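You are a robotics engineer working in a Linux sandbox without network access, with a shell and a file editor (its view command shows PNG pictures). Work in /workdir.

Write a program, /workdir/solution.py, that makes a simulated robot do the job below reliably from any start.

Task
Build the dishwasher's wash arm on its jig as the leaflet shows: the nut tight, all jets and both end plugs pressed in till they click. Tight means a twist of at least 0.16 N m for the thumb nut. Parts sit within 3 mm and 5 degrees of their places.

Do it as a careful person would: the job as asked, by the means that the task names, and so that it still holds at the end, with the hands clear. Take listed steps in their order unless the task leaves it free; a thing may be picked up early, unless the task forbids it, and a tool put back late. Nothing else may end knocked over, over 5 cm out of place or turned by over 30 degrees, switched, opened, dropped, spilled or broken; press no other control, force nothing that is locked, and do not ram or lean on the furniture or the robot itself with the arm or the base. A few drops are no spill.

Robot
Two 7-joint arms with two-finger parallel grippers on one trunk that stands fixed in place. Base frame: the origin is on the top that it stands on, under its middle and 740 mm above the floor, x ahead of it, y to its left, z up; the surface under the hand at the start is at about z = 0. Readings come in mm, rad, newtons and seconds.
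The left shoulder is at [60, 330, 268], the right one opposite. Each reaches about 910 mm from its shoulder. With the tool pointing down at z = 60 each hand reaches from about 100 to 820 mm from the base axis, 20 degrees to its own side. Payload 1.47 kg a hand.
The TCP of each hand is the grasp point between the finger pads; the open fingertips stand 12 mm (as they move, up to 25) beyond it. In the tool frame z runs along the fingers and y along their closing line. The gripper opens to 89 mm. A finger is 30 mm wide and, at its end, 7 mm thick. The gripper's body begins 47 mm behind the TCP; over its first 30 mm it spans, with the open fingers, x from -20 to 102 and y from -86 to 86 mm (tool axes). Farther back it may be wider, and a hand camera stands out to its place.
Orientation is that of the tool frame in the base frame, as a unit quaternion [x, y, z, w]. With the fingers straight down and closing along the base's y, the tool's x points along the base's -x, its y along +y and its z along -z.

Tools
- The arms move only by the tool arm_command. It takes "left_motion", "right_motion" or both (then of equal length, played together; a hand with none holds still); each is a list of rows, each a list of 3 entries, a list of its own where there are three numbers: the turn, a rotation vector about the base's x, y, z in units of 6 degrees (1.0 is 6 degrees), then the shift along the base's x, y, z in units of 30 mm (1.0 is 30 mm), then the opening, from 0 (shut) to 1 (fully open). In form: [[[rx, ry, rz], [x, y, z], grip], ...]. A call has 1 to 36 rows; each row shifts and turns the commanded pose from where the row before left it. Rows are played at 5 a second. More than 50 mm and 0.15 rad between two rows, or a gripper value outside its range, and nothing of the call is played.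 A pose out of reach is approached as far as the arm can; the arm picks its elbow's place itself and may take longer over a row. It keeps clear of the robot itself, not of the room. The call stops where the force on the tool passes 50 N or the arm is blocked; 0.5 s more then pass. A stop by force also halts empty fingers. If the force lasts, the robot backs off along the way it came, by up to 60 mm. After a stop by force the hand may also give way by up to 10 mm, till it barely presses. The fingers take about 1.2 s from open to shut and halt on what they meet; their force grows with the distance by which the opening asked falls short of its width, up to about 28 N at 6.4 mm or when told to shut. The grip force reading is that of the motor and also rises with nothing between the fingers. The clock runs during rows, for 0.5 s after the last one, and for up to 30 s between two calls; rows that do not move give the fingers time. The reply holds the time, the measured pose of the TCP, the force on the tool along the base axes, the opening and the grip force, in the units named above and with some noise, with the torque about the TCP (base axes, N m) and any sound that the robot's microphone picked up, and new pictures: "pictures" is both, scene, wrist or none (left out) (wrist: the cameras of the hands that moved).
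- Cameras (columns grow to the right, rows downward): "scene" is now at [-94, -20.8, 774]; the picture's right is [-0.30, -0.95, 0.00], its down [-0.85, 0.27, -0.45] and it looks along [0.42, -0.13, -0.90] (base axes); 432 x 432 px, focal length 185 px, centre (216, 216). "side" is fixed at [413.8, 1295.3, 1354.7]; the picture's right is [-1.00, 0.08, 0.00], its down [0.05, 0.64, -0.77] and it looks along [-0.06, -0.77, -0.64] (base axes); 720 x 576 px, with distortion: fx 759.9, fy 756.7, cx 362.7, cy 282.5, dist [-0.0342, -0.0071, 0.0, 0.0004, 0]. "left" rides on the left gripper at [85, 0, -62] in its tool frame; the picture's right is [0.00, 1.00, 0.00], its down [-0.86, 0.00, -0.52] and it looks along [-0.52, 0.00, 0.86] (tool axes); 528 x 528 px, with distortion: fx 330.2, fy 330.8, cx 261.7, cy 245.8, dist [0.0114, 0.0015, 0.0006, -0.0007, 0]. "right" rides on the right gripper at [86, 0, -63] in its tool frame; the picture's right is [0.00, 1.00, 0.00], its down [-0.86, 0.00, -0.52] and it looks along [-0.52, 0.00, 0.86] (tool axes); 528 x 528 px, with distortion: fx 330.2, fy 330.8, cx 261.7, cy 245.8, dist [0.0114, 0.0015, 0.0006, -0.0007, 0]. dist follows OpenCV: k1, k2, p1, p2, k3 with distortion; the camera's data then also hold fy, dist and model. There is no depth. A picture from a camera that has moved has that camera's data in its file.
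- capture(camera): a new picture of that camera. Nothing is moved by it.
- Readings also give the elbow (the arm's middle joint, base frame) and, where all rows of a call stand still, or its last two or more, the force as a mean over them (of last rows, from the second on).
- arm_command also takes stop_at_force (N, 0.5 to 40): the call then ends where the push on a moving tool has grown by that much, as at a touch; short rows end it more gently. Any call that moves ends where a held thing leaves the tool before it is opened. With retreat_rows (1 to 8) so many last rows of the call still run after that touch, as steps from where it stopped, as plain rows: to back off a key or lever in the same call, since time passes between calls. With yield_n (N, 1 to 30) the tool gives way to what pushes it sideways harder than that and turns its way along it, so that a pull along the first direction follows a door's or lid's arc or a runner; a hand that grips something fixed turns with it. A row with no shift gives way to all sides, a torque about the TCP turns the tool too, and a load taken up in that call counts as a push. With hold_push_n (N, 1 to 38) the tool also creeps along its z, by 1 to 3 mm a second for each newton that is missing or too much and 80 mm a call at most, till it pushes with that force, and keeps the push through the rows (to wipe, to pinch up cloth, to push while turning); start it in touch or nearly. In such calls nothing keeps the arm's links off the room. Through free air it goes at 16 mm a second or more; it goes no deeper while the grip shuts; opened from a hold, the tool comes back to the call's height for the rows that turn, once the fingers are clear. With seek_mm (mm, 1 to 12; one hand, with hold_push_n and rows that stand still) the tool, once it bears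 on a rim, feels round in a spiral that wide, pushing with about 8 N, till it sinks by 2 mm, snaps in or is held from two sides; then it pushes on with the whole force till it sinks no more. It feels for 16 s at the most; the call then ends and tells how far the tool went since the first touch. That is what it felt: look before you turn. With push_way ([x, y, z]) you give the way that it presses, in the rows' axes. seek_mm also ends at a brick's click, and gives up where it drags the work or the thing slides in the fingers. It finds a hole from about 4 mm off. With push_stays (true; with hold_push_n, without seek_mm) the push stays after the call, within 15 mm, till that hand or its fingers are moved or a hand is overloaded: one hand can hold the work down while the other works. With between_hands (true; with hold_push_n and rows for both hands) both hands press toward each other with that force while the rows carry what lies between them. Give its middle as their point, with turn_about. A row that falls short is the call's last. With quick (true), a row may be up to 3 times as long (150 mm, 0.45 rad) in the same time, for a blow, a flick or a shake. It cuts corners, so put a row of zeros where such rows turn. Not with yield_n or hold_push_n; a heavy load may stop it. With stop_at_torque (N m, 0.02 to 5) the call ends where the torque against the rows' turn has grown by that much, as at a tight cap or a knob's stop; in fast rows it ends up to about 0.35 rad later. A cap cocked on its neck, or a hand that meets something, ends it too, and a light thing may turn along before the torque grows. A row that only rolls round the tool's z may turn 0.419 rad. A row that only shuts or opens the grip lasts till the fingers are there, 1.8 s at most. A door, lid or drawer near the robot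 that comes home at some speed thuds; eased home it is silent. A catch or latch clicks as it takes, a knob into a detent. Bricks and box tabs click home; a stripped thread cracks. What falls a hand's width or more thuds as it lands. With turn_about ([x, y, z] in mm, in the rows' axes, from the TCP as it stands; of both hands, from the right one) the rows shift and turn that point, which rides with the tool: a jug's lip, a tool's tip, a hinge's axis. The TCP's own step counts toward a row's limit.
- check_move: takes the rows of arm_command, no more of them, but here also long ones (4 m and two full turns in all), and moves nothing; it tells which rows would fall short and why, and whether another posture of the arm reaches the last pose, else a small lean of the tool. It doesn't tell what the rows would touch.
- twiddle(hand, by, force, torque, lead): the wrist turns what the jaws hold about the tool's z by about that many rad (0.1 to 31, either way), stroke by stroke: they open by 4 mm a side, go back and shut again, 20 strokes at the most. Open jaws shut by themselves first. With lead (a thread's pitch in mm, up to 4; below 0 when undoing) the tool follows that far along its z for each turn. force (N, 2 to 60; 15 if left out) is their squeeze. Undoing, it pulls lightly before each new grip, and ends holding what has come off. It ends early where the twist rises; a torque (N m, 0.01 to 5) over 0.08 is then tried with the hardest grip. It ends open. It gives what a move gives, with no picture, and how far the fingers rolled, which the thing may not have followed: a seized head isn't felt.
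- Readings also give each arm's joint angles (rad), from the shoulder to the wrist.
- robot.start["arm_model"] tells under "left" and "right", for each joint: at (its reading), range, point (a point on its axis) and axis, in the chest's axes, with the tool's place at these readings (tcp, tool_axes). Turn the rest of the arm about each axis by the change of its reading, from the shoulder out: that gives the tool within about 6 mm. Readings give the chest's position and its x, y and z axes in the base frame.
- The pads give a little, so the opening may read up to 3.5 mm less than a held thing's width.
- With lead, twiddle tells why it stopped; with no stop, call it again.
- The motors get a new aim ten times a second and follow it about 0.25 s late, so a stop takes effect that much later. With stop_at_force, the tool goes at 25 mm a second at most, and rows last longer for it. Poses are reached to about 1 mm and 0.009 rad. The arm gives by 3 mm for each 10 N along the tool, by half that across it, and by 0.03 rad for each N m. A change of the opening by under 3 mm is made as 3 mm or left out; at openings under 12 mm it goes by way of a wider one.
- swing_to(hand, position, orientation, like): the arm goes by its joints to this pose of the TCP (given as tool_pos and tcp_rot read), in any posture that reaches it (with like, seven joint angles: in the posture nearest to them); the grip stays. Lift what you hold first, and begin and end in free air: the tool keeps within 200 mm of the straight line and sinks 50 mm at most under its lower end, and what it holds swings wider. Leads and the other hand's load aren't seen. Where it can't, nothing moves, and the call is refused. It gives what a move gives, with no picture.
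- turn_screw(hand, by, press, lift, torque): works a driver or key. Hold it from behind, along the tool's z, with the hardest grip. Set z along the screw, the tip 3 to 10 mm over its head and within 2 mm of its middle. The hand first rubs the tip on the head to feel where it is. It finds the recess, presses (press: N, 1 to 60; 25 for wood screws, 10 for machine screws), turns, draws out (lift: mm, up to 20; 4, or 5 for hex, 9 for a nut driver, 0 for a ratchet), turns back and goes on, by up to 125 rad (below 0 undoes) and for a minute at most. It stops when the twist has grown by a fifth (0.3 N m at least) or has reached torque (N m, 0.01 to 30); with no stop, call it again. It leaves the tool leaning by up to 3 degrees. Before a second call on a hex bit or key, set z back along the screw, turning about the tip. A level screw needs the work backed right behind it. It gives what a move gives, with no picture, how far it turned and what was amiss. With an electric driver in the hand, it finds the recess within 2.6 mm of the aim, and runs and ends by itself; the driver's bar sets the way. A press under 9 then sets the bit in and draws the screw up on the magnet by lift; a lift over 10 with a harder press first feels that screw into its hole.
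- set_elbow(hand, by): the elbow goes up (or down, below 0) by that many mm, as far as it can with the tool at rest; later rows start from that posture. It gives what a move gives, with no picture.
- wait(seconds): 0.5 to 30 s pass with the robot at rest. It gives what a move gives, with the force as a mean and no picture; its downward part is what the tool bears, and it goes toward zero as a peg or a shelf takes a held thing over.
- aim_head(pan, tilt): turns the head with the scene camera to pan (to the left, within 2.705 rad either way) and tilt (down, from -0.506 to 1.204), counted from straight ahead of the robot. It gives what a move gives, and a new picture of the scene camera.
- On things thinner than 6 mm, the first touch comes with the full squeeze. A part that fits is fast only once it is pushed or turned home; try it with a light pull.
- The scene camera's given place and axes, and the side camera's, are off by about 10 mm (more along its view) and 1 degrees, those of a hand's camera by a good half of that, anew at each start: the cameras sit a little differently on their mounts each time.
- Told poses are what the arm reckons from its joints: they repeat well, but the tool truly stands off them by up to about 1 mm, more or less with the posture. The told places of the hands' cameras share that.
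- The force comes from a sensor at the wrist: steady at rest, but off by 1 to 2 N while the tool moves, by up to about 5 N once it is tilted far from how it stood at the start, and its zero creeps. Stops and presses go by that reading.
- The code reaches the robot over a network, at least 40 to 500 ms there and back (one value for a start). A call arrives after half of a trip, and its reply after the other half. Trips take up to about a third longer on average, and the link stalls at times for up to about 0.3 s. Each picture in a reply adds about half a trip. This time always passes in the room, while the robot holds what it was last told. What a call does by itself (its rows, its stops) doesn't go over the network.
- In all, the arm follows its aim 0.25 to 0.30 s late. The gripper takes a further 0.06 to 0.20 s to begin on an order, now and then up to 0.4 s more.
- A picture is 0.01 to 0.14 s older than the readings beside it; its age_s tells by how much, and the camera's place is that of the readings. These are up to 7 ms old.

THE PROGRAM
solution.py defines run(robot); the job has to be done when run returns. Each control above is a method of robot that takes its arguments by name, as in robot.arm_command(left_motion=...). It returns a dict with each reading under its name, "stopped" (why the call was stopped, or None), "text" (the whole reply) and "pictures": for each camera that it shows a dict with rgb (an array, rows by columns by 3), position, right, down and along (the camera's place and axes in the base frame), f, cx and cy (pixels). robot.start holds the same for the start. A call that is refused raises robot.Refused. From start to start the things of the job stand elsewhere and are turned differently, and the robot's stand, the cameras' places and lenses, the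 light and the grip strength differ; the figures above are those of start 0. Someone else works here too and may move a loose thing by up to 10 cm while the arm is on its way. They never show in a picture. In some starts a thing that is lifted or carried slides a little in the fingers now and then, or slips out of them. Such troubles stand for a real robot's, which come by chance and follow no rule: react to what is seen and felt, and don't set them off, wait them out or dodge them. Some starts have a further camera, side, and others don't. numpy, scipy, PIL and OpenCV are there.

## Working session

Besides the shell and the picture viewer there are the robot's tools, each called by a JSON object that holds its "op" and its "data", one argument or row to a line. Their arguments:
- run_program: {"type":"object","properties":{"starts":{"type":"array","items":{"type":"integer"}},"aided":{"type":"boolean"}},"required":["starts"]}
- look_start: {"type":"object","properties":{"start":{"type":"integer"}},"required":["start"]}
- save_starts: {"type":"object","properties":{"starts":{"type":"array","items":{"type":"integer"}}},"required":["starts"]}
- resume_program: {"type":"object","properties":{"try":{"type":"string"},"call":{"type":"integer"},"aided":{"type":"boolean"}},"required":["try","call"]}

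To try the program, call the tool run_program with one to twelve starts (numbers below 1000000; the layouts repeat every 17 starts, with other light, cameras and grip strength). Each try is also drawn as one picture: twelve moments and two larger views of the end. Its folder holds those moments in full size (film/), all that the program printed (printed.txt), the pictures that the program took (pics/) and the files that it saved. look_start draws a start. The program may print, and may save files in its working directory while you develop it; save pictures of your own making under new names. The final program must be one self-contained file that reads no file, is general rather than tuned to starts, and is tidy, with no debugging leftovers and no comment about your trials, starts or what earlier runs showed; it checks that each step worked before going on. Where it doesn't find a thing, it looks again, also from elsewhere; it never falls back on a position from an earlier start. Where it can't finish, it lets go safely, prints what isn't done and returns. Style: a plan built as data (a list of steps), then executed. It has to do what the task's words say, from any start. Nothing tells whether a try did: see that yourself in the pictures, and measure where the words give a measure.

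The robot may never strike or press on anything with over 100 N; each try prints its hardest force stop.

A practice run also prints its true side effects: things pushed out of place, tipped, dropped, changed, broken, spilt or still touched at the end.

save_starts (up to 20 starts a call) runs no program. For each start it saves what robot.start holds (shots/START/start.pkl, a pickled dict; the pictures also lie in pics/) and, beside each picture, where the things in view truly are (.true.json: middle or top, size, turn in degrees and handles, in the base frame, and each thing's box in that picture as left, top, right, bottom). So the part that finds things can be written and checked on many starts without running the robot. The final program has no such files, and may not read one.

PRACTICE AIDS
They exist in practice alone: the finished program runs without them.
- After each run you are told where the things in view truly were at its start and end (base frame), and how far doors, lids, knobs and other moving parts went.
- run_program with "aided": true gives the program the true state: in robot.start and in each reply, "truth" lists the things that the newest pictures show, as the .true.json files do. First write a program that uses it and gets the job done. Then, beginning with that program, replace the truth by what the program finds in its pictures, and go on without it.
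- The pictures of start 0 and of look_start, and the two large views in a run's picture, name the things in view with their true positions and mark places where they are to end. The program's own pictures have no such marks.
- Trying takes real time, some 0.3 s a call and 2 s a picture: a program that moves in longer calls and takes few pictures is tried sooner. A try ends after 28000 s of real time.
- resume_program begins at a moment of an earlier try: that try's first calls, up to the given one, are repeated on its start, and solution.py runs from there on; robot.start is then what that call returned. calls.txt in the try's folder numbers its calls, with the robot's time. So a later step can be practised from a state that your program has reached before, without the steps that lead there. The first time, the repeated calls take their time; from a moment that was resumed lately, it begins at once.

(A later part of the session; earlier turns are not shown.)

```bash
cd /workdir && sed -n 1,430p dev/p4.py
```

```text
# ------------------------------------------------------------------------------------ the bench

class Bench:
    """What is known of the things on the work top."""

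    def __init__(self, kinds):
        self.parts = [Part(kind) for kind in kinds]
        self.arm = next(part for part in self.parts if part.kind is WASH_ARM)
        self.jig = None
        self.jig_solids, self.leaflet, self.tray, self.clutter, self.wall = [], [], [], [], []

    def having(self, state, kind=None):
        return [part for part in self.parts if part.state == state and kind in (None, part.kind)]

    def part_solids(self, *without):
        return [solid for part in self.parts if part.state != "lost" and part not in without
                for solid in part.solids()]

    def solids(self, *without):
        return (ROBOT_SOLIDS + self.jig_solids + self.leaflet + self.tray + self.clutter + self.wall
                + self.part_solids(*without))

    def assembly(self):
        """The room that the finished wash arm takes up."""
        return [Solid(self.jig, (-20, -ARM_END, ARM_SEAT), (20, ARM_END, ARM_TOP + 16)),
                Solid(self.jig, (-27, -90, ARM_SEAT), (27, 90, NUT_SEAT + NUT.height))]

    def scans(self, views, kind, *without):
        """Scans for one kind of part, in which the other known things are not mistaken for it."""
        screens = ROBOT_SOLIDS + self.jig_solids + self.tray + self.part_solids(*without)
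        if kind is PLUG:
            return [Scan(view, kind, self.leaflet + screens, []) for view in views]
        alike = (RING, ORANGE_JET) if kind in (RING, ORANGE_JET) else (kind,)
        unlike = [p for p in self.parts if p.kind not in alike or (p.kind is RING and p.state == "fitted")]
        return [Scan(view, kind, self.leaflet + self.part_solids(*unlike, *without), screens) for view in views]

    def levels(self, point_at):
        """The heights of the surfaces that a line of sight meets; `point_at` follows that line."""
        tops = {PLATE_TOP: self.jig_solids[:1], TRAY_TOP: self.tray,
                ARM_TOP: self.arm.solids() if self.arm.state == "fitted" else []}
        found = [level for level, solids in tops.items()
                 if clearance(point_at(level + 8)[None] - 9 * UP, solids) < 2
                 and np.linalg.norm((point_at(level + 8) - self.jig.p)[:2]) > 14]
        spot = point_at(8)
        on_top = spot[0] > 0 and any(np.linalg.norm(spot - p) < REACH for p in SHOULDERS.values())
        if on_top and clearance(spot[None], self.jig_solids[:1] + self.tray + self.leaflet) > 0:
            found.append(0.0)
        return found

    def seat(self, kind, y):
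        """The place of a jet on top of the wash arm, or of a plug in one of its ends."""
        if kind is PLUG:
            return self.arm.pose * Pose([0, y, WASH_ARM.height / 2], turn_onto(UP, [0, np.sign(y), 0]))
        return hole_pose(self.arm.pose, y)

    def perches(self, kind):
        """The poses in which a part of this kind may be on the spindle or in an end of the wash arm."""
        mounted = self.arm.state == "fitted"
        if kind is PLUG:
            return [self.seat(kind, end * (ARM_END + gap)) for end in (-1, 1) for gap in (0, 7) if mounted]
        levels = {NUT: (NUT_SEAT, SPINDLE_TOP - 3.5),
                  RING: (ARM_TOP if mounted else COLLAR_TOP, SPINDLE_SHOULDER, SPINDLE_TOP)}
        return [self.jig.shifted(level * UP) for level in levels.get(kind, ())]

    def note(self, part, pose):
        part.pose, part.state = pose, "loose"
        self.clutter = [solid for solid in self.clutter if solid.distance(part.middle[None])[0] > 0]

    def note_clutter(self, views):
        """Takes dark things that do not belong to the job as obstacles."""
        ticks = np.arange(-500, 501, 10.0)
        grid = np.stack(np.meshgrid(self.jig.p[0] + ticks, self.jig.p[1] + 200 + ticks, [25.0]), -1)[:, :, 0]
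        dark, seen = np.zeros((2, *grid.shape[:2]))
        for scan in self.scans(views, PLUG):
            pixels = scan.view.project(grid.reshape(-1, 3))
            shown = scan.view.shows(pixels, scan.blind).reshape(seen.shape)
            dark += shown & map_coordinates(scan.mask, pixels.T[::-1], order=0).reshape(seen.shape)
            seen += shown
        for _, _, cells in blobs(dark > 0.7 * np.maximum(seen, 1), 12):
            (x, y), radius = cv2.minEnclosingCircle(np.float32(grid[cells][:, :2]))
            solid = post(Pose([x, y, 0]), radius + 5, 0, 65)
            if radius < 110 and all(solid.distance(p.middle[None])[0] > 15 for p in self.having("loose")):
                self.clutter.append(solid)

    def free_spots(self, hand):
        """Open places on the work top for what a hand holds, those near and easy to reach first."""
        solids = self.solids(hand.part) + self.assembly()
        if hand.part.kind is WASH_ARM:
            return [self.jig([x, y, 0]) for y in (0, 50, -40, 120, 200) for x in (-115, -140, -170, -100)]
        spots = [self.jig([x, y, 0]) for x in range(-220, 61, 20) for y in range(-160, 381, 20)]
        rooms = [clearance(spot + [[0, 0, 5], [0, 0, 45]], solids, 70) for spot in spots]
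        costs = [np.linalg.norm(spot - hand.pose.p) - 8 * room + 5 * max(320 - hand.span(spot), 0)
                 for spot, room in zip(spots, rooms)]
        return [spots[k] for k in np.argsort(costs) if rooms[k] > 35 and 230 < hand.span(spots[k]) < REACH]


# --------------------------------------------------------------------------------------- grasps

APPROACH = 92.0
CARRY_HEIGHT = 46.0
TIP_GAP = 1.8
TURN_FROM, TURN_TO = -60.0, 30.0


@dataclass
class Grasp:
    tool: Pose
    widths: tuple
    opening: float
    cost: float

    @property
    def hover(self):
        return self.tool.shifted(-APPROACH * self.tool.axis)


def grasp_at(point, floor, yaw, pitch, offset, widths, gap, cost):
    """A grasp with the fingertips at the height `floor` and `point` at `offset` along the tool's x."""
    R = attitude(yaw, pitch)
    corner = min((R @ [x - offset, 0, 0])[2] for x in (-15, 15))
    depth = (point[2] + corner - floor) / -R[2, 2]
    tool = Pose(point - R @ [offset, 0, fingertip(widths[0]) - depth], R)
    return Grasp(tool, widths, widths[1] + 2 * gap, cost + abs(pitch) + 3 * (7 - gap))


def floor_under(part):
    """The height down to which the fingers may reach beside a part."""
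    return part.pose(part.kind.pieces()[0])[:, 2].min() + TIP_GAP


def head_middle(part):
    return part.pose((part.kind.height - part.kind.taper) / 2 * UP)


def wash_arm_grasps(part):
    """Grasps across the middle of the wash arm. They lean or stay high where the jig is in the way."""
    widths = (WASH_ARM.height if part.upset else 2 * WASH_ARM.radius,) * 2
    yaws = bearing(part.pose.R[:, 1]) + np.array([0, 180])
    for gap, rise, yaw, pitch in itertools.product((7, 4), (0, 4, 9), yaws, (0, -14, -28, -38)):
        yield grasp_at(part.middle, part.middle[2] - 9 + rise, yaw, pitch, 0, widths, gap,
                       3 * rise + abs(wrap(yaw - 90)) / 9)


def fitting_grasps(part):
    """Grasps that leave free the faces on which a small part is fitted."""
    kind, floor, widths = part.kind, floor_under(part), (2 * part.kind.radius,) * 2
    for gap in (7, 3.5):
        if kind is PLUG:
            for yaw, offset in ((180, -17), (0, 17)):
                yield grasp_at(part.pose.p, floor, bearing(part.pose.axis) + yaw, 0, offset,
                               widths, gap, 20 * (offset > 0))
        else:
            for yaw, pitch in itertools.product(range(0, 360, 15), (0,) if kind is NUT else (0, -12, -24)):
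                yield grasp_at(part.pose(4 * UP), floor + 2.2 * (kind is NUT), yaw, pitch, pitch / 2.4,
                               widths, gap, abs(wrap(yaw - 90)) / 15)


def edge_offset(point, floor, pitch, depth):
    """The offset with which leaning fingers come down to the floor and reach `depth` beyond a point."""
    slope = np.radians(abs(pitch))
    return -np.sign(pitch) * min((point[2] - floor - depth * np.cos(slope)) / np.sin(slope) - 15, 5)


def fetching_grasps(part):
    """Grasps that are only good enough to take a small part to a better place."""
    kind, floor, lying = part.kind, floor_under(part), part.pose.lying
    anchors = [head_middle(part)]
    if lying and kind.stem:
        anchors += [part.pose(z * UP) for z in (kind.height - kind.taper - 1, 1 - kind.stem / 2)]
    for (rank, anchor), swing in itertools.product(enumerate(anchors), range(0, 360, 15)):
        yaw = swing + bearing(part.pose.axis) * lying
        side = heading(yaw + 90)
        across = part.pose(part.points()) @ side
        point = anchor + side * ((across.max() + across.min()) / 2 - anchor @ side)
        widths = (2 * kind.stem_radius or kind.height, across.max() - across.min())
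        cost = 15 * rank + lying * (0 if swing % 180 == 0 else 10 if swing % 90 == 0 else 40)
        styles = [(0, 0, 0), (0, 11, 0), (0, -11, 0), (0, 11, 3.5), (0, -11, 3.5), (-7, 0, 1.5)]
        styles += [(pitch, edge_offset(point, floor, pitch, 4), 0) for pitch in (20, -20, -45, -62)]
        for gap, (pitch, offset, rise) in itertools.product((7, 3.5), styles):
            yield grasp_at(point, floor + rise, yaw, pitch, offset, widths, gap, cost + abs(offset) + 4 * rise)


def turning_grasps(part):
    """Grasps from which a quarter turn of the hand brings an upset part toward its proper rest."""
    point, floor = head_middle(part), floor_under(part)
    offset = edge_offset(point, floor, TURN_FROM, 2.2)
    for yaw in [bearing(part.pose.axis)] if part.pose.lying else range(0, 360, 15):
        yield grasp_at(point, floor, yaw, TURN_FROM, offset, (2 * part.kind.radius,) * 2, 7, 0)


def useful_grasps(part):
    if part.kind is WASH_ARM:
        return [] if part.askew and not part.upset else wash_arm_grasps(part)
    return turning_grasps(part) if part.upset else fitting_grasps(part)


def awkwardness(hand, tool):
    """A cost for tool poses near the limits of the arm; infinite where it should not go."""
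    roll = abs(hand.posture(tool)[0][6])
    strain = max(hand.strain(tool), hand.strain(tool.shifted(50 * UP)))
    if hand.span(tool.p) > REACH or strain > 0 or roll > 172:
        return np.inf
    other_shoulder = hand.shoulder * [1, -1, 1]
    crowding = 205 - np.linalg.norm((tool.p - WRIST_TO_TCP * tool.axis - other_shoulder)[:2])
    return 3 * max(roll - 150, 0) + max(crowding, 0)


def rank_grasps(hand, part, grasps, solids):
    """The grasps that the hand has room for, the best first."""
    ranked, bodies = [], {}
    near = [solid for solid in solids if solid.distance(part.middle[None])[0] < 330]
    for grasp in grasps:
        cost = grasp.cost + awkwardness(hand, grasp.tool)
        if cost == np.inf:
            continue
        if grasp.opening not in bodies:
            bodies[grasp.opening] = gripper_points(grasp.opening)
        points = grasp.tool(bodies[grasp.opening])
        raised = np.maximum(points, [-np.inf, -np.inf, floor_under(part) + 6.5])
        room = clearance(raised, near, 8)
        if room > 1 and clearance(points, near, 1) > 0.3:
            tried = sum(Pose(R=R).error_to(Pose(R=grasp.tool.R))[1] < 20 for R in part.failed_grasps)
            ranked.append((cost + 5 * (8 - room) + 25 * tried, grasp))
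    for _, grasp in sorted(ranked, key=lambda pair: pair[0]):
        way_in = [grasp.tool.toward(grasp.hover, share) for share in (0.15, 0.35, 0.6, 1)]
        if all(hand.strain(pose) <= 0 and clearance(pose(bodies[grasp.opening]), near, 2) > 1 for pose in way_in):
            yield grasp


# -------------------------------------------------------------------------------------- the job

PARKED = {"left": Pose([400, 420, 340], attitude(90)), "right": Pose([480, -500, 340], attitude(90))}
OVERVIEW = [Pose([x, y, z], attitude(0, pitch)) for x, y, z, pitch in (
    (410, 100, 320, -15), (220, 20, 300, -20), (250, -190, 290, -20), (330, -120, 320, 25))]
MORE_OVERVIEW = [Pose([x, y, z], attitude(yaw, pitch)) for x, y, z, yaw, pitch in (
    (330, 0, 340, 0, 25), (330, -240, 340, 0, 25), (280, -60, 340, 90, -25), (280, -260, 320, 90, -25))]
CALIBRATION_VIEWS = ((250, 45, 5), (260, 110, -28), (240, 180, -10), (250, 250, 0), (205, 90, -5),
                     (270, 140, 10), (270, 300, -15))
GOOD_MATCH = 0.62
PROBES = sorted(((1.4 * i, 1.4 * j) for i in range(-2, 3) for j in range(-3, 4)),
                key=lambda probe: np.hypot(1.3 * probe[0], probe[1]))[:23]
PROBES.insert(3, (0, 0))
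LANE = 76.0
NUT_TWIST, NUT_PITCH = 0.25, 1.25
MISHAPS = (Trouble, ValueError, ArithmeticError, cv2.error)


class Job:
    def __init__(self, robot, kinds):
        readings = dict(robot.start)
        self.hands = {side: Hand(robot, side, readings) for side in SHOULDERS}
        self.bench = Bench(kinds)
        self.attempt = 0

    # Getting about

    def routes(self, hand, goal):
        """Lists of corners that lead to a goal. A part is carried low and beside the jig if it can be."""
        here, jig, top = hand.pose, self.bench.jig, max(hand.pose.p[2], goal.p[2])
        if hand.part:
            low = [[here.toward(goal, max(1 - LANE / (np.linalg.norm((goal.p - here.p)[:2]) + 1), 0)).p]]
            for x in (-LANE, LANE):
                first, last = (jig([x, jig.inverse()(pose.p)[1], 0]) for pose in (here, goal))
                low += [[last], [first, last]]

            def cost(vias):
                legs = list(zip([here.p] + vias, vias + [goal.p]))
                nearest = min(hand.span(a + k * (b - a)) for a, b in legs for k in (0, 0.25, 0.5, 0.75))
                return sum(np.linalg.norm((b - a)[:2]) for a, b in legs) + 5 * max(280 - nearest, 0)

            for vias in sorted(low, key=cost):
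                turned = [Pose(via, goal.R if via is vias[-1] else here.R).at_height(here.p[2]) for via in vias]
                yield turned + [turned[-1].at_height(top), goal.at_height(top), goal]
        for level in (0, top, 150, 220, 340):
            start, end = here.at_height(max(level, here.p[2])), goal.at_height(max(level, goal.p[2]))
            upright = [Pose(pose.p, attitude(angles(pose.R)[0])) for pose in (start, end)]
            yield [start, end, goal]
            if min(start.axis @ -UP, end.axis @ -UP) < 0.95:
                yield [start, *upright, end, goal]
            if jig:
                yield [start, *(Pose([jig.p[0], *pose.p[1:]], pose.R) for pose in upright), end, goal]
            nearest = min(hand.path([start, end]), key=lambda pose: hand.span(pose.p))
            outward = max(400 - hand.span(nearest.p), 0) * heading(bearing(nearest.p - hand.shoulder))
            yield [start, nearest.shifted(outward), end, goal]

    def route(self, hand, goal):
        """The poses along a free way to a goal, or None. Only what is close at its ends may be passed closely."""
        solids, body, leaflet = self.bench.solids(hand.part) + [WORK_TOP], hand.body(), self.bench.leaflet
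        if (hand.span(goal.p) > REACH or hand.strain(goal) > 0 or clearance(goal(body), solids, 1) < 1
                or clearance(hand.forearm(goal), leaflet, 56) < 56):
            return None
        ends = np.concatenate([hand.pose(body), goal(body)])
        margins = [([solid], clearance(ends, [solid], 12) - 1) for solid in solids]
        margins = [(group, margin) for group, margin in margins if margin < 11] + [
            ([solid for (solid,), margin in margins if margin >= 11], 9)]
        arm_margin = min(clearance(hand.forearm(pose), leaflet, 67) for pose in (hand.pose, goal)) - 1
        most_strain = max(hand.strain(hand.pose), 0) + 1

        def is_free(pose):
            points = pose(body)
            return (hand.strain(pose) < most_strain and clearance(hand.forearm(pose), leaflet, 67) >= arm_margin
                    and all(clearance(points, group, margin) >= margin for group, margin in margins))

        free = (hand.path(corners, 35 if hand.part else 45) for corners in self.routes(hand, goal)
                if all(map(is_free, hand.path(corners, 20))))
        return next(filter(hand.can_follow, free), None)

    def travel(self, hand, goal):
        """Goes to a goal if there is a way. Returns whether it did."""
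        poses = self.route(hand, goal)
        if not poses:
            return False
        while poses:
            folded = [k for k, pose in enumerate(poses) if hand.strain(pose) > -70]
            count = max(folded[0], 4) if folded else len(poses)
            hand.follow(poses[:count])
            poses = poses[count:]
            if hand.elbow_out > 90 or clearance(hand.pose(hand.body()), self.bench.solids(hand.part), 30) >= 30:
                hand.straighten()
        hand.go(goal)
        return True

    def must_travel(self, hand, goal):
        if not self.travel(hand, goal):
            raise Trouble(f"the {hand.side} hand found no free way")

    def draw_back(self, hand, height):
        """Lifts the hand until its lowest point is at a height, backing out from under an overhang."""
        here, body, solids = hand.pose, hand.body(), self.bench.solids(hand.part)
        rise = max(height - here(body)[:, 2].min(), 0) * UP
        if min(clearance(here.shifted(k * rise)(body), solids, 2) for k in (0.4, 0.7, 1)) < 1 < rise[2]:
            if here.axis[2] > -0.95:
                here = here.shifted(-55 * here.axis)
                hand.go(here)
                rise = max(height - here(body)[:, 2].min(), 0) * UP
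        hand.follow(hand.path([here.shifted(rise)], 35, unwind=False))

    def park(self, hand):
        if hand.pose.error_to(PARKED[hand.side])[0] > 10:
            self.must_travel(hand, PARKED[hand.side])

    def other(self, hand):
        return next(other for other in self.hands.values() if other is not hand)

    # Finding things

    def views(self, hand, poses):
        """Takes a picture from each of the poses that can be reached."""
        for pose in poses:
            hand.opening = FULL_OPENING
            if self.travel(hand, pose):
                yield hand.look()

    def two_views(self, hand, point, distance):
        """Pictures of a place from two sides."""
        outward = bearing(point - hand.shoulder) + (0, 0, 35, -35, 70)[self.attempt % 5]
        poses = [viewpoint(point, distance, outward + twist, -8) for twist in (120, 240, 180, 50, 310)]
        return list(itertools.islice(self.views(hand, poses), 2))

    def calibrate(self, hand, views):
        """Fits the camera's mount and the wash arm's pose to more pictures of the arm's holes."""
        arm = self.bench.arm
        aim = arm.pose(WASH_ARM.height * UP) + [45 if arm.state == "loose" else 15, 20, 0]
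        poses = [viewpoint(aim, *view) for view in CALIBRATION_VIEWS]
        poses = [pose for pose in poses if hand.span(pose.p) > 270]
        views = views + list(itertools.islice(self.views(hand, poses), 5))
        sightings = [(view, find_wash_arm(view, arm.pose.p[2], arm.pose)[1]) for view in views]
        sightings = [(view, seen) for view, seen in sightings if seen]
        if len(sightings) < 3:
            raise Trouble("too few holes of the wash arm were seen")
        pose, mount, misfit = adjust(sightings, arm.pose, hand.mount, True)
        if misfit > 0.9:
            raise Trouble("the pictures of the wash arm do not agree")
        arm.pose, hand.mount = pose.at_height(arm.pose.p[2]), mount
        for view in views:
            view.remount(mount)
        return views

    def sight(self, hand, part, views, near, reach):
        """The pose in which some pictures show a part within reach of a pose, or None."""
        if part.kind is WASH_ARM:
            for level in (0.0, ARM_SEAT):
                pose, seen = find_wash_arm(views[0], level, near if reach < 50 else None)
                if seen:
                    pose, _, misfit = adjust([(views[0], seen)], pose, hand.mount, False)
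                    if misfit < 1.2:
                        return pose.at_height(level)
            return find_wash_arm_askew(views[0])
        expected = [near] * (reach < 50) + self.bench.perches(part.kind) * (reach > 50 or len(views) > 1)
        for match, pose in find_parts(self.bench.scans(views, part.kind, part), self.bench.levels, expected):
            if match > GOOD_MATCH and np.linalg.norm(pose.p - near.p) < reach:
                return pose
        return None

    def search(self, hand, part):
        """Looks for a lost part, first where it was last and then all over the work top."""
        last = part.pose or self.bench.jig.shifted([0, 200, 0])
        places = [self.bench.jig([x, y, 0]) for x in (-170, 40) for y in (-300, -90, 120, 330)]
        places = [last.at_height(0).p] + sorted(places, key=lambda place: np.linalg.norm(place - last.p))
        sides = ((120, 300, -18), (240, 300, -18), (180, 260, 5), (50, 260, 5), (310, 260, 5),
                 (120, 300, 10), (240, 300, 10))
        order = sorted(itertools.product(range(len(places)), range(len(sides))), key=sum)
        poses = [viewpoint(places[p], sides[s][1], bearing(places[p] - hand.shoulder) + sides[s][0], sides[s][2])
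                 for p, s in order]
        for view in self.views(hand, poses):
            pose = self.sight(hand, part, [view], last, np.inf)
            if pose and part.kind is not WASH_ARM:
                pose = self.sight(hand, part, self.two_views(hand, pose(part.kind.middle), 220) or [view], pose, 40)
            if pose:
                return self.bench.note(part, pose)
        raise DeadEnd(f"a {part.kind.name} is nowhere to be seen")

    def check_place(self, hand, part):
        """Corrects a part's pose from a picture. Returns how it has moved from the pose expected."""
        expected = part.pose
        pose = self.sight(hand, part, [hand.look()], expected, 40)
        if pose is None or pose.stance != expected.stance or abs(pose.p[2] - expected.p[2]) > 3:
            part.state = "lost"
            raise Trouble(f"the {part.kind.name} is not where it was")
        self.bench.note(part, pose)
        if part.kind is not WASH_ARM:
            part.pose = Pose(pose.p, turn_onto(expected.axis, pose.axis) @ expected.R)
        return part.pose * expected.inverse()

    # Handling parts

    def grip(self, hand, part, grasps):
        """Closes the fingers on a part. Returns False if none of the grasps can be reached."""
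        refused = []
        for grasp in rank_grasps(hand, part, grasps, self.bench.solids(part)):
```

```bash
cd /workdir && sed -n 430,830p dev/p4.py
```

```text
        for grasp in rank_grasps(hand, part, grasps, self.bench.solids(part)):
            if len(refused) < 25 and all(grasp.tool.error_to(other)[1] > 10 for other in refused):
                hand.opening = grasp.opening
                poses = self.route(hand, grasp.hover)
                if poses and hand.can_follow(poses + [grasp.tool]):
                    break
                refused.append(grasp.tool)
        else:
            return False
        part.failed_grasps.append(grasp.tool.R)
        self.must_travel(hand, grasp.hover)
        tool = grasp.tool if part.askew else self.check_place(hand, part) * grasp.tool
        distance, swing = tool.error_to(grasp.tool)
        grasp.tool, shift = tool, max(distance / 5, swing / 7)
        if shift > 3 or (shift > 1 and not any(rank_grasps(hand, part, [grasp], self.bench.solids(part)))):
            raise Trouble(f"the {part.kind.name} has moved")
        hand.go(tool.shifted(-28 * tool.axis), within=0.8)
        blocked = hand.feel(tool.p - hand.pose.p, 6) and hand.pose.error_to(tool)[0] > 3
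        if not blocked:
            hand.jaws(0)
        if blocked or not grasp.widths[0] - 3 < hand.width < grasp.widths[1] + 3:
            part.state = "lost"
            hand.jaws(grasp.opening)
            hand.go(grasp.hover)
            raise Trouble(f"the fingers missed the {part.kind.name}")
        part.failed_grasps.clear()
        hand.part, hand.hold = part, Pose(hand.pose.p, tool.R).inverse() * part.pose
        hand.hold.p[1] -= hand.hold(part.kind.middle)[1]
        return True

    def lift(self, hand):
        bottom = hand.part.pose(hand.part.points())[:, 2].min()
        on_jig = hand.part.middle[2] > COLLAR_TOP
        if on_jig and hand.feel(6 * UP, 10, 2):
            part = self.release(hand)
            part.state = "lost"
            raise Trouble(f"the {part.kind.name} does not come away")
        self.draw_back(hand, SPINDLE_TOP + 12 if on_jig else max(CARRY_HEIGHT, bottom + 30))

    def release(self, hand):
        """Opens the fingers and draws back. Returns the part that was held."""
        part = hand.part_with("loose")
        hand.jaws(hand.width + 12)
        self.draw_back(hand, max(part.middle[2] + 45, 70))
        return part

    def set_down(self, hand, spot, R):
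        """Puts the held part on the work top, with the tool turned to R. Returns whether it could."""
        middle, lowest = R @ hand.hold(hand.part.kind.middle), (hand.body() @ R.T)[:, 2].min()
        goal = Pose([*(spot - middle)[:2], -lowest], R)
        if awkwardness(hand, goal) > 40 or not self.travel(hand, goal.shifted(25 * UP)):
            return False
        hand.feel(-29 * UP, 3, 3)
        part = self.release(hand)
        part.pose = part.pose.shifted(-part.pose(part.points())[:, 2].min() * UP)
        part.state = "lost" if part.askew else "loose"
        return True

    def put_aside(self, hand, user):
        """Puts the held part where the hand `user` can go on with it, or else in any open place."""
        part, held = hand.part, hand.pose * hand.hold
        solids = self.bench.solids(part) + self.bench.assembly()
        spots = [spot for spot in self.bench.free_spots(hand) if np.linalg.norm((spot - part.middle)[:2]) > 30]

        def swings(spot):
            if part.kind is WASH_ARM:
                along = wrap(2 * (bearing(self.bench.jig.R[:, 1]) - bearing(held.R[:, 1]))) / 2
                return along, along + 180, along - 20, along + 20
            if part.pose.lying:
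                outward = bearing(spot - user.shoulder) - bearing(held.axis)
                return sorted((wrap(outward + twist) for twist in (95, 265, 0)), key=abs)
            return 0, 90, -90

        def handy(spot, swing):
            trial = Part(part.kind, Pose(spot, turn(swing * UP) @ held.R))
            trial.pose.p += spot - trial.middle
            trial.pose.p[2] -= trial.pose(part.points())[:, 2].min()
            grasp = next(rank_grasps(user, trial, useful_grasps(trial), solids), None)
            return grasp and awkwardness(user, grasp.tool) < 40

        places = [(spot, swing) for spot in spots for swing in swings(spot)]
        for spot, swing in itertools.chain(itertools.islice((p for p in places if handy(*p)), 40), places):
            if self.set_down(hand, spot, turn(swing * UP) @ hand.pose.R):
                return
        raise Trouble(f"there is no place to put the {part.kind.name}")

    def move_aside(self, hand, part, user):
        """Takes a part to a better place. Returns False if it cannot be reached."""
        if not self.grip(hand, part, wash_arm_grasps(part) if part.kind is WASH_ARM else fetching_grasps(part)):
            return False
        self.lift(hand)
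        self.put_aside(hand, user)
        return True

    def turn_over(self, hand):
        """Gives the held part a quarter turn and puts it down. The wash arm is tipped and falls the rest."""
        self.lift(hand)
        self.draw_back(hand, 70)
        R, face = attitude(angles(hand.pose.R)[0], TURN_TO), hand.pose.R @ hand.hold.axis
        if hand.part.kind is WASH_ARM:
            R = turn_onto(face, unit(face + 1.2 * UP)) @ hand.pose.R
        places = itertools.product(self.bench.free_spots(hand)[:60], (0, 45, -45, 90, -90, 180))
        if not any(self.set_down(hand, spot, turn(swing * UP) @ R) for spot, swing in places):
            raise Trouble(f"there is no room to turn the {hand.part.kind.name} over")

    def take(self, hand, kind):
        """Picks up a part of one kind, ready for fitting; it rights or frees one first if need be."""
        for _ in range(8):
            self.locate_all(hand, kind)
            parts = sorted(self.bench.having("loose", kind), key=lambda part: (
                not part.upset, round(part.pose.p[2] / 5), np.linalg.norm(part.pose.p - self.bench.jig.p)))
            for part in parts:
                if self.grip(hand, part, useful_grasps(part)):
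                    if not part.upset:
                        return self.lift(hand)
                    self.turn_over(hand)
                    break
                if (part.upset or part is parts[-1]) and self.move_aside(hand, part, hand):
                    break
            else:
                self.free_up(hand, parts[0])
        raise Trouble(f"no {kind.name} could be picked up")

    def free_up(self, hand, part):
        """Moves a neighbour out of a part's way, or has the other hand bring the part."""
        for neighbour in self.bench.having("loose"):
            if 0 < np.linalg.norm(neighbour.middle - part.middle) < 45 and self.move_aside(hand, neighbour, hand):
                return
        helper = self.other(hand)
        self.park(hand)
        if not helper.mount.any():
            self.calibrate(helper, [])
        brought = self.move_aside(helper, part, hand)
        self.park(helper)
        if not brought:
            part.state = "lost"
            raise Trouble(f"the {part.kind.name} is out of reach")

    def tool_for(self, hand, seat, swings):
        """The best tool pose that puts the held part on a seat, turned by one of the swings."""
        body, solids = gripper_points(hand.width + 12), self.bench.solids(hand.part)

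        def cost(tool):
            return (awkwardness(hand, tool) - 5 * clearance(tool(body), solids, 8)
                    + abs(wrap(angles(tool.R)[0] - 90)) / 15)

        return min((seat * Pose(R=turn(swing * UP)) * hand.hold.inverse() for swing in swings), key=cost)

    def onto_spindle(self, hand, seat, rest):
        """Lowers the held part over the spindle until it is `rest` above its seat."""
        tool = self.tool_for(hand, seat, range(0, 360, 180 if hand.part.kind is WASH_ARM else 15))
        above = tool.shifted((SPINDLE_TOP + 9 - seat.p[2]) * UP)
        self.must_travel(hand, above.shifted(4 * UP))
        hand.go(above, within=0.6)
        for radius in (3, 4, 6, None):
            hand.feel((tool.p[2] + rest - 5 - hand.pose.p[2]) * UP, 4, 3)
            gap = hand.pose.p[2] - tool.p[2] - rest
            if gap < 1.5 or (gap < 5 and radius != 3):
                return
            if radius:
                hand.seek(-UP, 8, radius)
        hand.go(above)
        raise Trouble(f"the {hand.part.kind.name} did not go onto the spindle")

    def insert(self, hand, seat):
        """Dabs the held part's stem round its hole until it enters, and presses. Returns whether it clicked."""
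        kind, way = hand.part.kind, -seat.axis
        if kind is PLUG:
            R = attitude(bearing(way) + (0 if hand.hold.axis[0] > 0 else 180))
            tool = Pose(seat.p - R @ hand.hold.p, R)
        else:
            tool = self.tool_for(hand, seat, range(0, 360, 15))
        clear, rim = tool.shifted(-(kind.stem + (28 if kind is PLUG else 13)) * way), kind.stem - 4
        self.must_travel(hand, clear)
        width = hand.width
        for across, along in PROBES:
            aim = tool.shifted(across * tool.R[:, 1] + along * np.cross(way, tool.R[:, 1]))
            hand.go(aim.shifted(-(rim + 9) * way), within=0.6)
            hand.feel(aim.p - 2 * way - hand.pose.p, 5, 2)
            gap = hand.press(aim, way, rim)
            if hand.clicked or (gap < rim and np.linalg.norm(np.cross(hand.pose.p - aim.p, way)) < 4):
                self.release(hand).pose = seat
                return hand.clicked
            hand.shift(-(max(rim - gap, 0) + 6) * way)
            if gap < rim or abs(hand.width - width) > 1.5 or abs(width - 2 * kind.radius) > 1.5:
                break
            rim = max(rim, gap - 4)
        hand.go(clear)
        raise Trouble(f"the {kind.name} did not go into its hole")

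    def press_with_fingertips(self, hand, part, seat):
        """Presses a part that is in its hole. Returns whether it clicked, or stays home when pressed again."""
        way, sideways = -seat.axis, part.kind is PLUG
        R = attitude(bearing(way) if sideways else 90)
        contact = [-15, 0, fingertip(0) - 8] if sideways else [0, 0, fingertip(0)]
        tool = Pose(seat(part.kind.height * UP) - R @ contact, R)
        hand.jaws(0)
        self.must_travel(hand, tool.shifted(-25 * way))
        touched = hand.feel(tool.p + 4 * way - hand.pose.p, 5, 3)
        if touched and hand.press(tool, way) < 1.5:
            part.pressed_home += 1
        hand.go(tool.shifted(-25 * way))
        return hand.clicked or part.pressed_home >= 3

    def locate_all(self, hand, kind):
        for part in self.bench.having("lost", kind):
            self.search(hand, part)

    def recover(self, hand):
        """Brings a hand back to empty and clear after some trouble."""
        if hand.part:
            self.lift(hand)
            self.put_aside(hand, hand)
        hand.jaws(max(hand.width, 40))
        self.draw_back(hand, 110)

    # The steps of the plan

    def unfold(self, _):
        """Draws the hands in level from the sides of the room, then raises them."""
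        for hand in self.hands.values():
            x, y, z = hand.pose.p
            hand.go(Pose([max(x, 330), np.clip(y, -500, 500), z], hand.pose.R))
            hand.go(hand.pose.at_height(max(z, 340)))

    def survey(self, hand):
        """Finds the wash arm, the leaflet, the jig and the small parts that lie about."""
        bench, views, pose, leaflet = self.bench, [], None, None
        for poses in (OVERVIEW, MORE_OVERVIEW):
            if not (pose and leaflet):
                views += self.views(hand, poses)
                pose, _ = max((find_wash_arm(view, 0.0) for view in views), key=lambda found: len(found[1]),
                              default=(None, {}))
                leaflet = pose and find_leaflet(views, pose)
        if not (pose and leaflet):
            raise Trouble("the wash arm or its leaflet is not to be seen")
        bench.note(bench.arm, pose)
        bench.leaflet = leaflet_solids(leaflet)
        views = self.calibrate(hand, views)
        bench.leaflet = leaflet_solids(find_leaflet(views, pose) or leaflet)
        jig = find_jig(views, bench.arm.pose.p)
        if jig is None:
            raise Trouble("the jig is not to be seen")
        bench.jig = jig.at_height(0)
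        bench.jig_solids, bench.wall = jig_solids(bench.jig), [wall_solid(bench.jig)]
        for kind in (RING, NUT, PLUG):
            found = find_parts(bench.scans(views, kind), bench.levels)
            for part, (match, pose) in zip(bench.having("lost", kind), found):
                if match > GOOD_MATCH + 0.1:
                    bench.note(part, pose)
        bench.note_clutter(views)

    def clear_way(self, hand):
        """Moves the parts that could not be picked up once the wash arm is on the jig."""
        for kind in (RING, NUT, PLUG):
            self.locate_all(hand, kind)
        for part in self.bench.having("loose"):
            user = self.other(hand) if part.kind is PLUG else hand
            solids = self.bench.solids(part) + self.bench.assembly()
            if part.kind in (RING, NUT, PLUG) and not part.upset:
                if not next(rank_grasps(user, part, fitting_grasps(part), solids), None):
                    self.move_aside(hand, part, user)

    def stack(self, hand, kind, level):
        """Puts a ring or the wash arm onto the spindle."""
        seat = self.bench.jig.shifted(level * UP)
        self.locate_all(hand, kind)
        part = next((p for p in self.bench.having("loose", kind) if p.is_at(seat, 2.5, 2)), None)
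        if part is None:
            self.take(hand, kind)
            self.onto_spindle(hand, seat, 0)
            part = self.release(hand)
            part.pose = Pose(seat.p, part.pose.R if kind is WASH_ARM else seat.R)
            self.draw_back(hand, level + 75)
            self.check_place(hand, part)
            if not part.is_at(seat, 2.5, 2):
                part.state = "lost"
                raise Trouble(f"the {kind.name} does not sit in its place")
        part.state = "fitted"

    def screw_on(self, hand, kind, level):
        """Starts the nut on the thread and turns it until it is tight."""
        seat = self.bench.jig.shifted(level * UP)
        self.locate_all(hand, kind)
        nut, = self.bench.having("loose", kind)
        if not nut.is_at(seat, 4, 10):
            self.take(hand, kind)
            self.onto_spindle(hand, seat, 8.5)
        elif not self.grip(hand, nut, fitting_grasps(nut)):
            raise Trouble("the nut on the spindle cannot be reached")
        hand.part_with("loose")
        tight = any(hand.order("twiddle", hand=hand.side, by=31, force=20, torque=NUT_TWIST,
                               lead=NUT_PITCH)["stopped"] for _ in range(4))
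        tight = tight and "torque asked" in hand.readings["stopped"]
        hand.opening, nut.pose = hand.width, seat
        self.draw_back(hand, level + 75)
        self.check_place(hand, nut)
        if not (tight and nut.is_at(seat, 2.5, 2)):
            nut.state = "lost"
            raise Trouble("the nut is not tight")
        nut.state = "fitted"

    def measure_wash_arm(self, hand):
        self.calibrate(hand, [])

    def find_jets(self, hand):
        """Finds the jets and the tray that they stand in, beyond an end of the jig."""
        bench, jets = self.bench, []
        for offset in ((0, -290), (0, -400), (-150, -250), (150, -330), (0, 290)):
            views = self.two_views(hand, bench.jig([*offset, TRAY_TOP]), 250)
            for kind in (BLUE_JET, ORANGE_JET) if views else ():
                found = find_parts(bench.scans(views, kind), lambda _: [TRAY_TOP])
                for part, (match, pose) in zip(bench.having("lost", kind), found):
                    if match > GOOD_MATCH:
                        bench.note(part, pose)
                        jets.append(bench.jig.inverse()(pose.p))
            if jets:
                low, high = np.min(jets, 0) - TRAY_RIM, np.max(jets, 0) + TRAY_RIM
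                bench.tray = [Solid(bench.jig, (*low[:2], 0), (*high[:2], TRAY_TOP))]
                bench.clutter = [solid for solid in bench.clutter if clearance(solid.hull, bench.tray) > 15]
                return
        raise Trouble("the jets are not to be seen")

    def press_in(self, hand, kind, y):
        """Presses a jet into a hole on top of the wash arm, or a plug into one of its ends."""
        seat = self.bench.seat(kind, y)
        self.locate_all(hand, kind)
        part = next((p for p in self.bench.having("loose", kind) if p.is_at(seat, 5, 8.5)), None)
        clicked = False
        if part is None:
            self.take(hand, kind)
            part = hand.part
            clicked = self.insert(hand, seat)
        if not clicked and not self.press_with_fingertips(hand, part, seat):
            part.state = "lost"
            raise Trouble(f"the {kind.name} did not click in")
        part.pose, part.state = seat, "fitted"

    # Carrying out the plan

    def perform(self, step):
        """Carries out a step, trying again after trouble. Returns whether it is done."""
        hand = self.hands[step.side]
        for self.attempt in range(step.tries):
            try:
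                if self.attempt:
                    self.recover(hand)
                if step.action is not Job.unfold:
                    self.park(self.other(hand))
                step.action(self, hand, *step.details)
                return True
            except MISHAPS as trouble:
                print(f"{step.name}: {trouble}")
                if isinstance(trouble, DeadEnd):
                    break
        return False

    def finish(self):
        """Puts down whatever is held and takes the hands clear."""
        for hand in self.hands.values():
            with suppress(*MISHAPS):
                if hand.part:
                    self.recover(hand)
            with suppress(*MISHAPS):
                if hand.part:
                    hand.feel(-hand.pose.p[2] * UP)
                    self.release(hand)
                self.park(hand)


@dataclass
class Step:
    name: str
    side: str
    action: object
    details: tuple = ()
    tries: int = 15


PLAN = [
    Step("raise the hands", "left", Job.unfold, tries=2),
    Step("look over the work top", "left", Job.survey, tries=3),
    Step("clear the way for the wash arm", "left", Job.clear_way),
    Step("lower ring", "left", Job.stack, (RING, COLLAR_TOP)),
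    Step("wash arm", "left", Job.stack, (WASH_ARM, ARM_SEAT)),
    Step("upper ring", "left", Job.stack, (RING, ARM_TOP)),
    Step("thumb nut", "left", Job.screw_on, (NUT, NUT_SEAT)),
    Step("measure the wash arm's holes", "right", Job.measure_wash_arm, tries=3),
    Step("find the jets", "right", Job.find_jets, tries=2),
    *(Step(f"blue jet at {y} mm", "right", Job.press_in, (BLUE_JET, y)) for y in (112, 77, 42, -42, -77, -112)),
    *(Step(f"orange jet at {y} mm", "right", Job.press_in, (ORANGE_JET, y)) for y in (152, -152)),
    *(Step(f"end plug at {y:.0f} mm", "right", Job.press_in, (PLUG, y)) for y in (ARM_END, -ARM_END)),
]


def run(robot):
    job = Job(robot, [step.details[0] for step in PLAN if step.details])
    left_over = list(itertools.dropwhile(job.perform, PLAN))
    job.finish()
    print("Not done: " + ", ".join(step.name for step in left_over) if left_over else "The wash arm is built.")
```

```bash
cd /workdir && cat lg.sh lc.sh dev/pecks.py dev/dbg.py; ls runs | tail -15; cat dev/ed.py
```

```text
#!/bin/sh
# lg.sh run  -> non-call lines
grep -v '^#' runs/$1/log.txt | sed 's/array//g' | cut -c1-${2:-170}
#!/bin/sh
# lc.sh RUN PATTERN N [width] -> N lines of the log from the pattern on, condensed
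grep -m1 -A$3 "$2" runs/$1/log.txt | sed 's/ j\[[^]]*\]//; s/ e\[[^]]*\]//; s/stopped in row/S/; s/(\(right\|left\) hand): the force on the tool changed by as much as was asked//; s/ arm_c//; s/hardest.*so far: [0-9]*//; s/stop_at_force/saf/; s/  */ /g' | cut -c1-${4:-150}
import sys,glob,re,collections
C=collections.defaultdict(list)
for f in sorted(sum([glob.glob(f'/workdir/runs/{g}/log.txt') for g in sys.argv[1:]],[])):
    name=None;n=0
    for l in list(open(f))+['== end']:
        if l.startswith('=='):
            if name and n: C[name].append(n)
            m=re.match('== (blue|orange|end) (jet|plug)',l); name=m and m.group(1); n=0
        elif 'stop_at_force=5 ' in l: n+=1
for k,v in C.items(): print(k,sorted(collections.Counter(v).items()))


# ---- development wrapper
import pickle, traceback, time, re
np.set_printoptions(precision=1,suppress=True,linewidth=200)
_log=None
def LOG(*a):
    global _log
    _log=_log or open('log.txt','w')
    _print(*a,file=_log,flush=True)
def EV(*a): LOG('!!',*a)
import builtins; _print=builtins.print
def print(*a): EV(*a); _print(*a)
class Spy:
    def __init__(s,robot): s._r=robot; s.start=robot.start; s.Refused=robot.Refused; s._n=0; s.truth=None
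    def __getattr__(s,name):
        def f(**k):
            try: r=getattr(s._r,name)(**k)
            except s.Refused as e: EV('refused',name,e); raise
            s._n+=1
            side='left' if 'left_motion' in k or k.get('hand')=='left' else 'right'
            opts=' '.join(f'{a}={b}' for a,b in k.items() if 'motion' not in a and a not in('position','orientation','like','hand','push_way'))
            extra=[re.sub(r'; the commanded pose.*','',l) for l in r['text'].split('\n') if not l.startswith(('time_s','left_','right_','chest','head')) and 'joints allow' not in l]
            if name=='capture': s.truth=r.get('truth'); s.pic=r['pictures'][k['camera']]
            if 'time_s' in r and name!='capture':
                g=lambda n:np.array(r[side+'_'+n])
                LOG(f"#{s._n} {r['time_s']:.1f} {side[0]} {name[:5]} n{len(k.get(side+'_motion',[]))} {opts} p{g('tool_pos')} a{angles(Rotation.from_quat(g('tcp_rot')).as_matrix())} F{g('contact_force')} w{g('gripper_width')} j{g('joint angles')} e{g('elbow').round()}",*extra)
            elif name=='check_move':
                if 'short' in r['text']: LOG(f'#{s._n} check',r['text'][:200])
            else: LOG(f'#{s._n}',name,opts)
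            return r
        return f
def _wrap(cls,name,after=None,before=None):
    old=getattr(cls,name)
    def new(self,*a,**k):
        if before: before(self,*a,**k)
        r=old(self,*a,**k)
        if after: after(self,r,*a,**k)
        return r
    setattr(cls,name,new)
_J=[]
_wrap(Job,'__init__',lambda job,*a:_J.append(job))
def _plain(o):
    if isinstance(o,Kind): return ('Kind',o.name)
    if isinstance(o,(Pose,Solid,Part,Bench)): return (type(o).__name__,{k:_plain(v) for k,v in o.__dict__.items() if k!='arm'})
    if isinstance(o,list): return [_plain(v) for v in o]
    return o
def _saved(hand,view):
    spy=hand.robot; rec=dict(spy.pic); rec.update(tool_pos=hand.reading('tool_pos'),tcp_rot=hand.reading('tcp_rot'),truth=spy.truth,width=hand.width,side=hand.side,mount=hand.mount,bench=_plain(_J[0].bench))
    rec['rgb']=cv2.imencode('.png',rec['rgb'])[1]; pickle.dump(rec,open(f'v{spy._n:03d}.pkl','wb'))
_wrap(Hand,'look',_saved)
def _err(spy,kind,pose):
    c=pose(kind.middle); T=[t for t in spy.truth or [] if t['name']==kind.name]
    if not T: return ''
    t=min(T,key=lambda t:np.linalg.norm(c-t['centre'])); return f"err{c-t['centre']} tilt{t.get('tilt')} yaw{t.get('yaw')}"
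def _sighted(job,pose,hand,part,views,near,reach):
    LOG('sight',part.kind.name,None if pose is None else f'{pose.p} ax{pose.axis} d{pose.p-near.p} '+_err(hand.robot,part.kind,pose))
_wrap(Job,'sight',_sighted)
_fp=find_parts
def find_parts(*a,**k):
    r=_fp(*a,**k); LOG('found',a[0][0].kind.name,len(a[0]),*[f'{m:.2f}{p.p}' for m,p in r]); return r
_adj=adjust
def adjust(s,*a):
    r=_adj(s,*a); LOG('adjust',[len(x[1]) for x in s],r[0].p,round(bearing(r[0].R[:,0]),2),np.array2string(r[1],precision=2),round(r[2],2)); return r
_wrap(Job,'perform',before=lambda job,step:LOG('==',step.name,'cpu',round(time.process_time())))
def _bench(job,r,hand):
    b=job.bench; LOG('jig',b.jig.p,round(bearing(b.jig.R[:,0]),2),'clutter',[(s.local.inverse().p[:2],round(s.radius)) for s in b.clutter])
_wrap(Job,'note_clutter' if 0 else 'survey',_bench)
for _s in PLAN:
    if _s.action.__name__=='survey': _s.action=Job.survey
_run=run
def run(robot):
    try: _run(Spy(robot))
    except Exception: print(traceback.format_exc()[-600:])
024_start68
024_start69
024_start70
025_start71
025_start72
025_start73
025_start74
025_start75
025_start76
025_start77
025_start78
025_start79
025_start80
025_start81
025_start82
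def sub(f,a,b,n=1):
    f=f if '/' in f else f'/workdir/dev/{f}.py'
    s=open(f).read(); assert s.count(a)>=1,(f,a); assert n!=1 or s.count(a)==1,('many',a); open(f,'w').write(s.replace(a,b))
def between(f,a,b,new):
    f=f'/workdir/dev/{f}.py'; s=open(f).read(); i=s.index(a); j=s.index(b,i+1); open(f,'w').write(s[:i]+new+s[j:])
```

```bash
cd /workdir && python3 dev/pecks.py '025*'; for s in 81 76 75; do echo "--- $s"; grep -n '^==\|^!!' runs/025_start$s/log.txt | cut -c1-120; done
```

```text
blue [(1, 64), (2, 2), (3, 1), (4, 1), (5, 1), (6, 3)]
orange [(1, 18), (2, 1), (3, 2), (6, 1), (8, 1), (18, 1)]
end [(1, 21), (6, 3)]
--- 81
1:== raise the hands cpu 1
3:== look over the work top cpu 1
34:== clear the way for the wash arm cpu 7
35:== lower ring cpu 8
57:== wash arm cpu 8
76:== upper ring cpu 9
97:== thumb nut cpu 9
118:== measure the wash arm's holes cpu 10
148:== find the jets cpu 11
159:== blue jet at 112 mm cpu 15
180:== blue jet at 77 mm cpu 15
201:== blue jet at 42 mm cpu 16
232:== blue jet at -42 mm cpu 17
254:== blue jet at -77 mm cpu 17
304:== blue jet at -112 mm cpu 18
371:== orange jet at 152 mm cpu 19
451:== orange jet at -152 mm cpu 20
619:== end plug at 190 mm cpu 21
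697:== end plug at -190 mm cpu 21
763:!! The wash arm is built.
--- 76
1:== raise the hands cpu 0
4:== look over the work top cpu 0
35:== clear the way for the wash arm cpu 7
36:== lower ring cpu 8
56:== wash arm cpu 9
81:== upper ring cpu 9
105:== thumb nut cpu 10
126:== measure the wash arm's holes cpu 11
152:== find the jets cpu 12
162:== blue jet at 112 mm cpu 15
185:== blue jet at 77 mm cpu 16
208:== blue jet at 42 mm cpu 16
234:== blue jet at -42 mm cpu 17
297:== blue jet at -77 mm cpu 18
358:== blue jet at -112 mm cpu 19
400:== orange jet at 152 mm cpu 19
421:== orange jet at -152 mm cpu 20
461:== end plug at 190 mm cpu 21
484:== end plug at -190 mm cpu 21
556:!! The wash arm is built.
--- 75
1:== raise the hands cpu 1
3:== look over the work top cpu 1
35:== clear the way for the wash arm cpu 7
63:== lower ring cpu 14
83:== wash arm cpu 15
102:== upper ring cpu 15
124:== thumb nut cpu 16
144:== measure the wash arm's holes cpu 16
170:== find the jets cpu 17
179:== blue jet at 112 mm cpu 21
205:== blue jet at 77 mm cpu 21
216:!! blue jet at 77 mm: the blue jet slipped out
236:!! blue jet at 77 mm: the blue jet has moved
243:!! blue jet at 77 mm: the blue jet is not where it was
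261:!! blue jet at 77 mm: the blue jet has moved
283:!! blue jet at 77 mm: the blue jet is not where it was
346:== blue jet at 42 mm cpu 39
369:== blue jet at -42 mm cpu 40
389:== blue jet at -77 mm cpu 41
409:== blue jet at -112 mm cpu 41
432:== orange jet at 152 mm cpu 42
488:== orange jet at -152 mm cpu 43
507:== end plug at 190 mm cpu 44
535:== end plug at -190 mm cpu 44
566:!! The wash arm is built.
```

```bash
cd /workdir && sed -n 118,158p runs/025_start81/log.txt | grep -v '^#' | cut -c1-200; grep -A175 '== orange jet at -152' runs/025_start81/log.txt | grep 'stop_at_force=5\|^sight\|snap' | sed 's/ j\[[^]]*\]//; s/ e\[[^]]*\]//' | cut -c1-130; ls runs/025_start81
```

```text
== measure the wash arm's holes cpu 10
adjust [8, 8, 8, 6, 8] [ 329.5 -200.6   39.1] 1.27 [  1.02   4.94 -19.5    0.5    0.43  -0.8 ] 0.29
== find the jets cpu 11
found blue jet 2 0.93[ 247.  -469.5   16. ] 0.91[ 247.9 -513.5   16. ] 0.90[ 335.  -467.7   16. ] 0.89[ 291.9 -512.6   16. ] 0.88[ 336.  -511.8   16. ] 0.87[ 379.1 -466.9   16. ]
found orange jet 2 0.94[ 380.2 -511.    16. ] 0.92[ 290.8 -468.5   16. ]
sight orange jet [ 380.6 -511.2   16. ] ax[0. 0. 1.] d[ 0.4 -0.2  0. ] err[-0.4  0.8  0. ] tilt0 yaw-90.0
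#476 752.3 r arm_c n8 stop_at_force=5 p[ 333.5 -352.4   99.4] a[91.5 -0.   0. ] F[-0.3  0.7  0.3] w20.9 stopped in row 6 (right ha
#486 763.3 r arm_c n8 stop_at_force=5 p[ 333.6 -353.7   99.4] a[91.5 -0.1 -0.1] F[0.1 0.9 0.2] w20.9 stopped in row 5 (right hand)
#492 770.0 r arm_c n8 stop_at_force=5 p[ 333.3 -350.8   99.6] a[91.5 -0.1 -0.2] F[-0.2  0.5  0.3] w20.9 stopped in row 5 (right ha
#498 776.7 r arm_c n8 stop_at_force=5 p[ 332.7 -352.2   99.5] a[91.5  0.   0.2] F[0.  0.4 0.1] w20.9 stopped in row 6 (right hand)
#508 787.7 r arm_c n8 stop_at_force=5 p[ 335.1 -352.4   99.3] a[91.5  0.   0.2] F[ 0.   0.3 -0.2] w20.9 stopped in row 6 (right ha
#518 798.6 r arm_c n8 stop_at_force=5 p[ 332.5 -352.9   99.5] a[91.5  0.   0.2] F[-0.1  0.7  0. ] w20.9 stopped in row 5 (right ha
#528 809.5 r arm_c n8 stop_at_force=5 p[ 334.9 -354.3   99.5] a[90.9 -0.1 -0.1] F[ 0.   0.6 -0.2] w20.9 stopped in row 5 (right ha
#534 816.3 r arm_c n8 stop_at_force=5 p[ 334.6 -351.4   99.5] a[91.3 -0.2  0.2] F[-0.3  0.9  0.1] w20.9 stopped in row 6 (right ha
#544 827.3 r arm_c n8 stop_at_force=5 p[ 332.2 -353.5   99.3] a[91.5  0.1 -0.2] F[-0.1  0.6  0.2] w20.9 stopped in row 6 (right ha
#551 835.1 r arm_c n8 stop_at_force=5 p[ 331.7 -351.1   99. ] a[91.5 -0.2  0.3] F[-0.1  0.6 -0.3] w20.9 stopped in row 5 (right ha
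#561 846.1 r arm_c n8 stop_at_force=5 p[ 333.1 -355.5   99.3] a[91.   0.2  0.1] F[ 0.   0.7 -0.1] w20.9 stopped in row 6 (right ha
#570 856.0 r arm_c n8 stop_at_force=5 p[ 333.3 -349.3   99.3] a[91.3  0.1  0.2] F[-0.2  0.7  0. ] w20.9 stopped in row 5 (right ha
#579 865.8 r arm_c n8 stop_at_force=5 p[ 334.7 -355.4   99.4] a[91.1 -0.  -0.2] F[0.  0.6 0. ] w20.9 stopped in row 5 (right hand)
#585 872.6 r arm_c n8 stop_at_force=5 p[ 334.8 -349.5   99.4] a[91.2 -0.  -0.2] F[ 0.   0.5 -0.3] w20.9 stopped in row 6 (right ha
#595 883.6 r arm_c n8 stop_at_force=5 p[ 331.7 -355.8   99.5] a[91.6 -0.   0. ] F[-0.3  0.6 -0.1] w20.9 stopped in row 6 (right ha
#605 894.7 r arm_c n8 stop_at_force=5 p[ 331.5 -350.3   98.5] a[91.6 -0.2 -0.4] F[-0.3  0.2 -0.2] w20.9 stopped in row 6 (right ha
#612 902.5 r arm_c n8 stop_at_force=5 p[ 336.2 -352.2   99.4] a[91.1 -0.2  0. ] F[-0.2  0.6 -0.1] w20.9 stopped in row 6 (right ha
#619 910.6 r arm_c n8 stop_at_force=5 p[ 330.3 -352.1   97.7] a[91.2 -0.1  0.1] F[ 0.1  0.5 -0.7] w20.9 stopped in row 7 (right ha
#624 914.9 r arm_c n1  p[ 330.7 -352.1   89.5] a[91.3 -0.  -0.2] F[-8.3  0.4 22.2] w20.9 heard: snap
sight end plug [501.9 -31.1  10.4] ax[-1.   0.2  0. ] d[ 0.1  0.2 -0. ] err[-1.5 -0.2  0.4] tilt90 yaw-104.0
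calls.txt
film
film.png
log.txt
pics
printed.txt
solution.py
v007.pkl
v010.pkl
v014.pkl
v017.pkl
v020.pkl
v024.pkl
v028.pkl
v032.pkl
v036.pkl
v041.pkl
v057.pkl
v062.pkl
v075.pkl
v080.pkl
v095.pkl
v100.pkl
v115.pkl
v125.pkl
v131.pkl
v136.pkl
v144.pkl
v149.pkl
v155.pkl
v159.pkl
v164.pkl
v188.pkl
v213.pkl
v243.pkl
v265.pkl
v317.pkl
v383.pkl
v466.pkl
v634.pkl
v711.pkl
```

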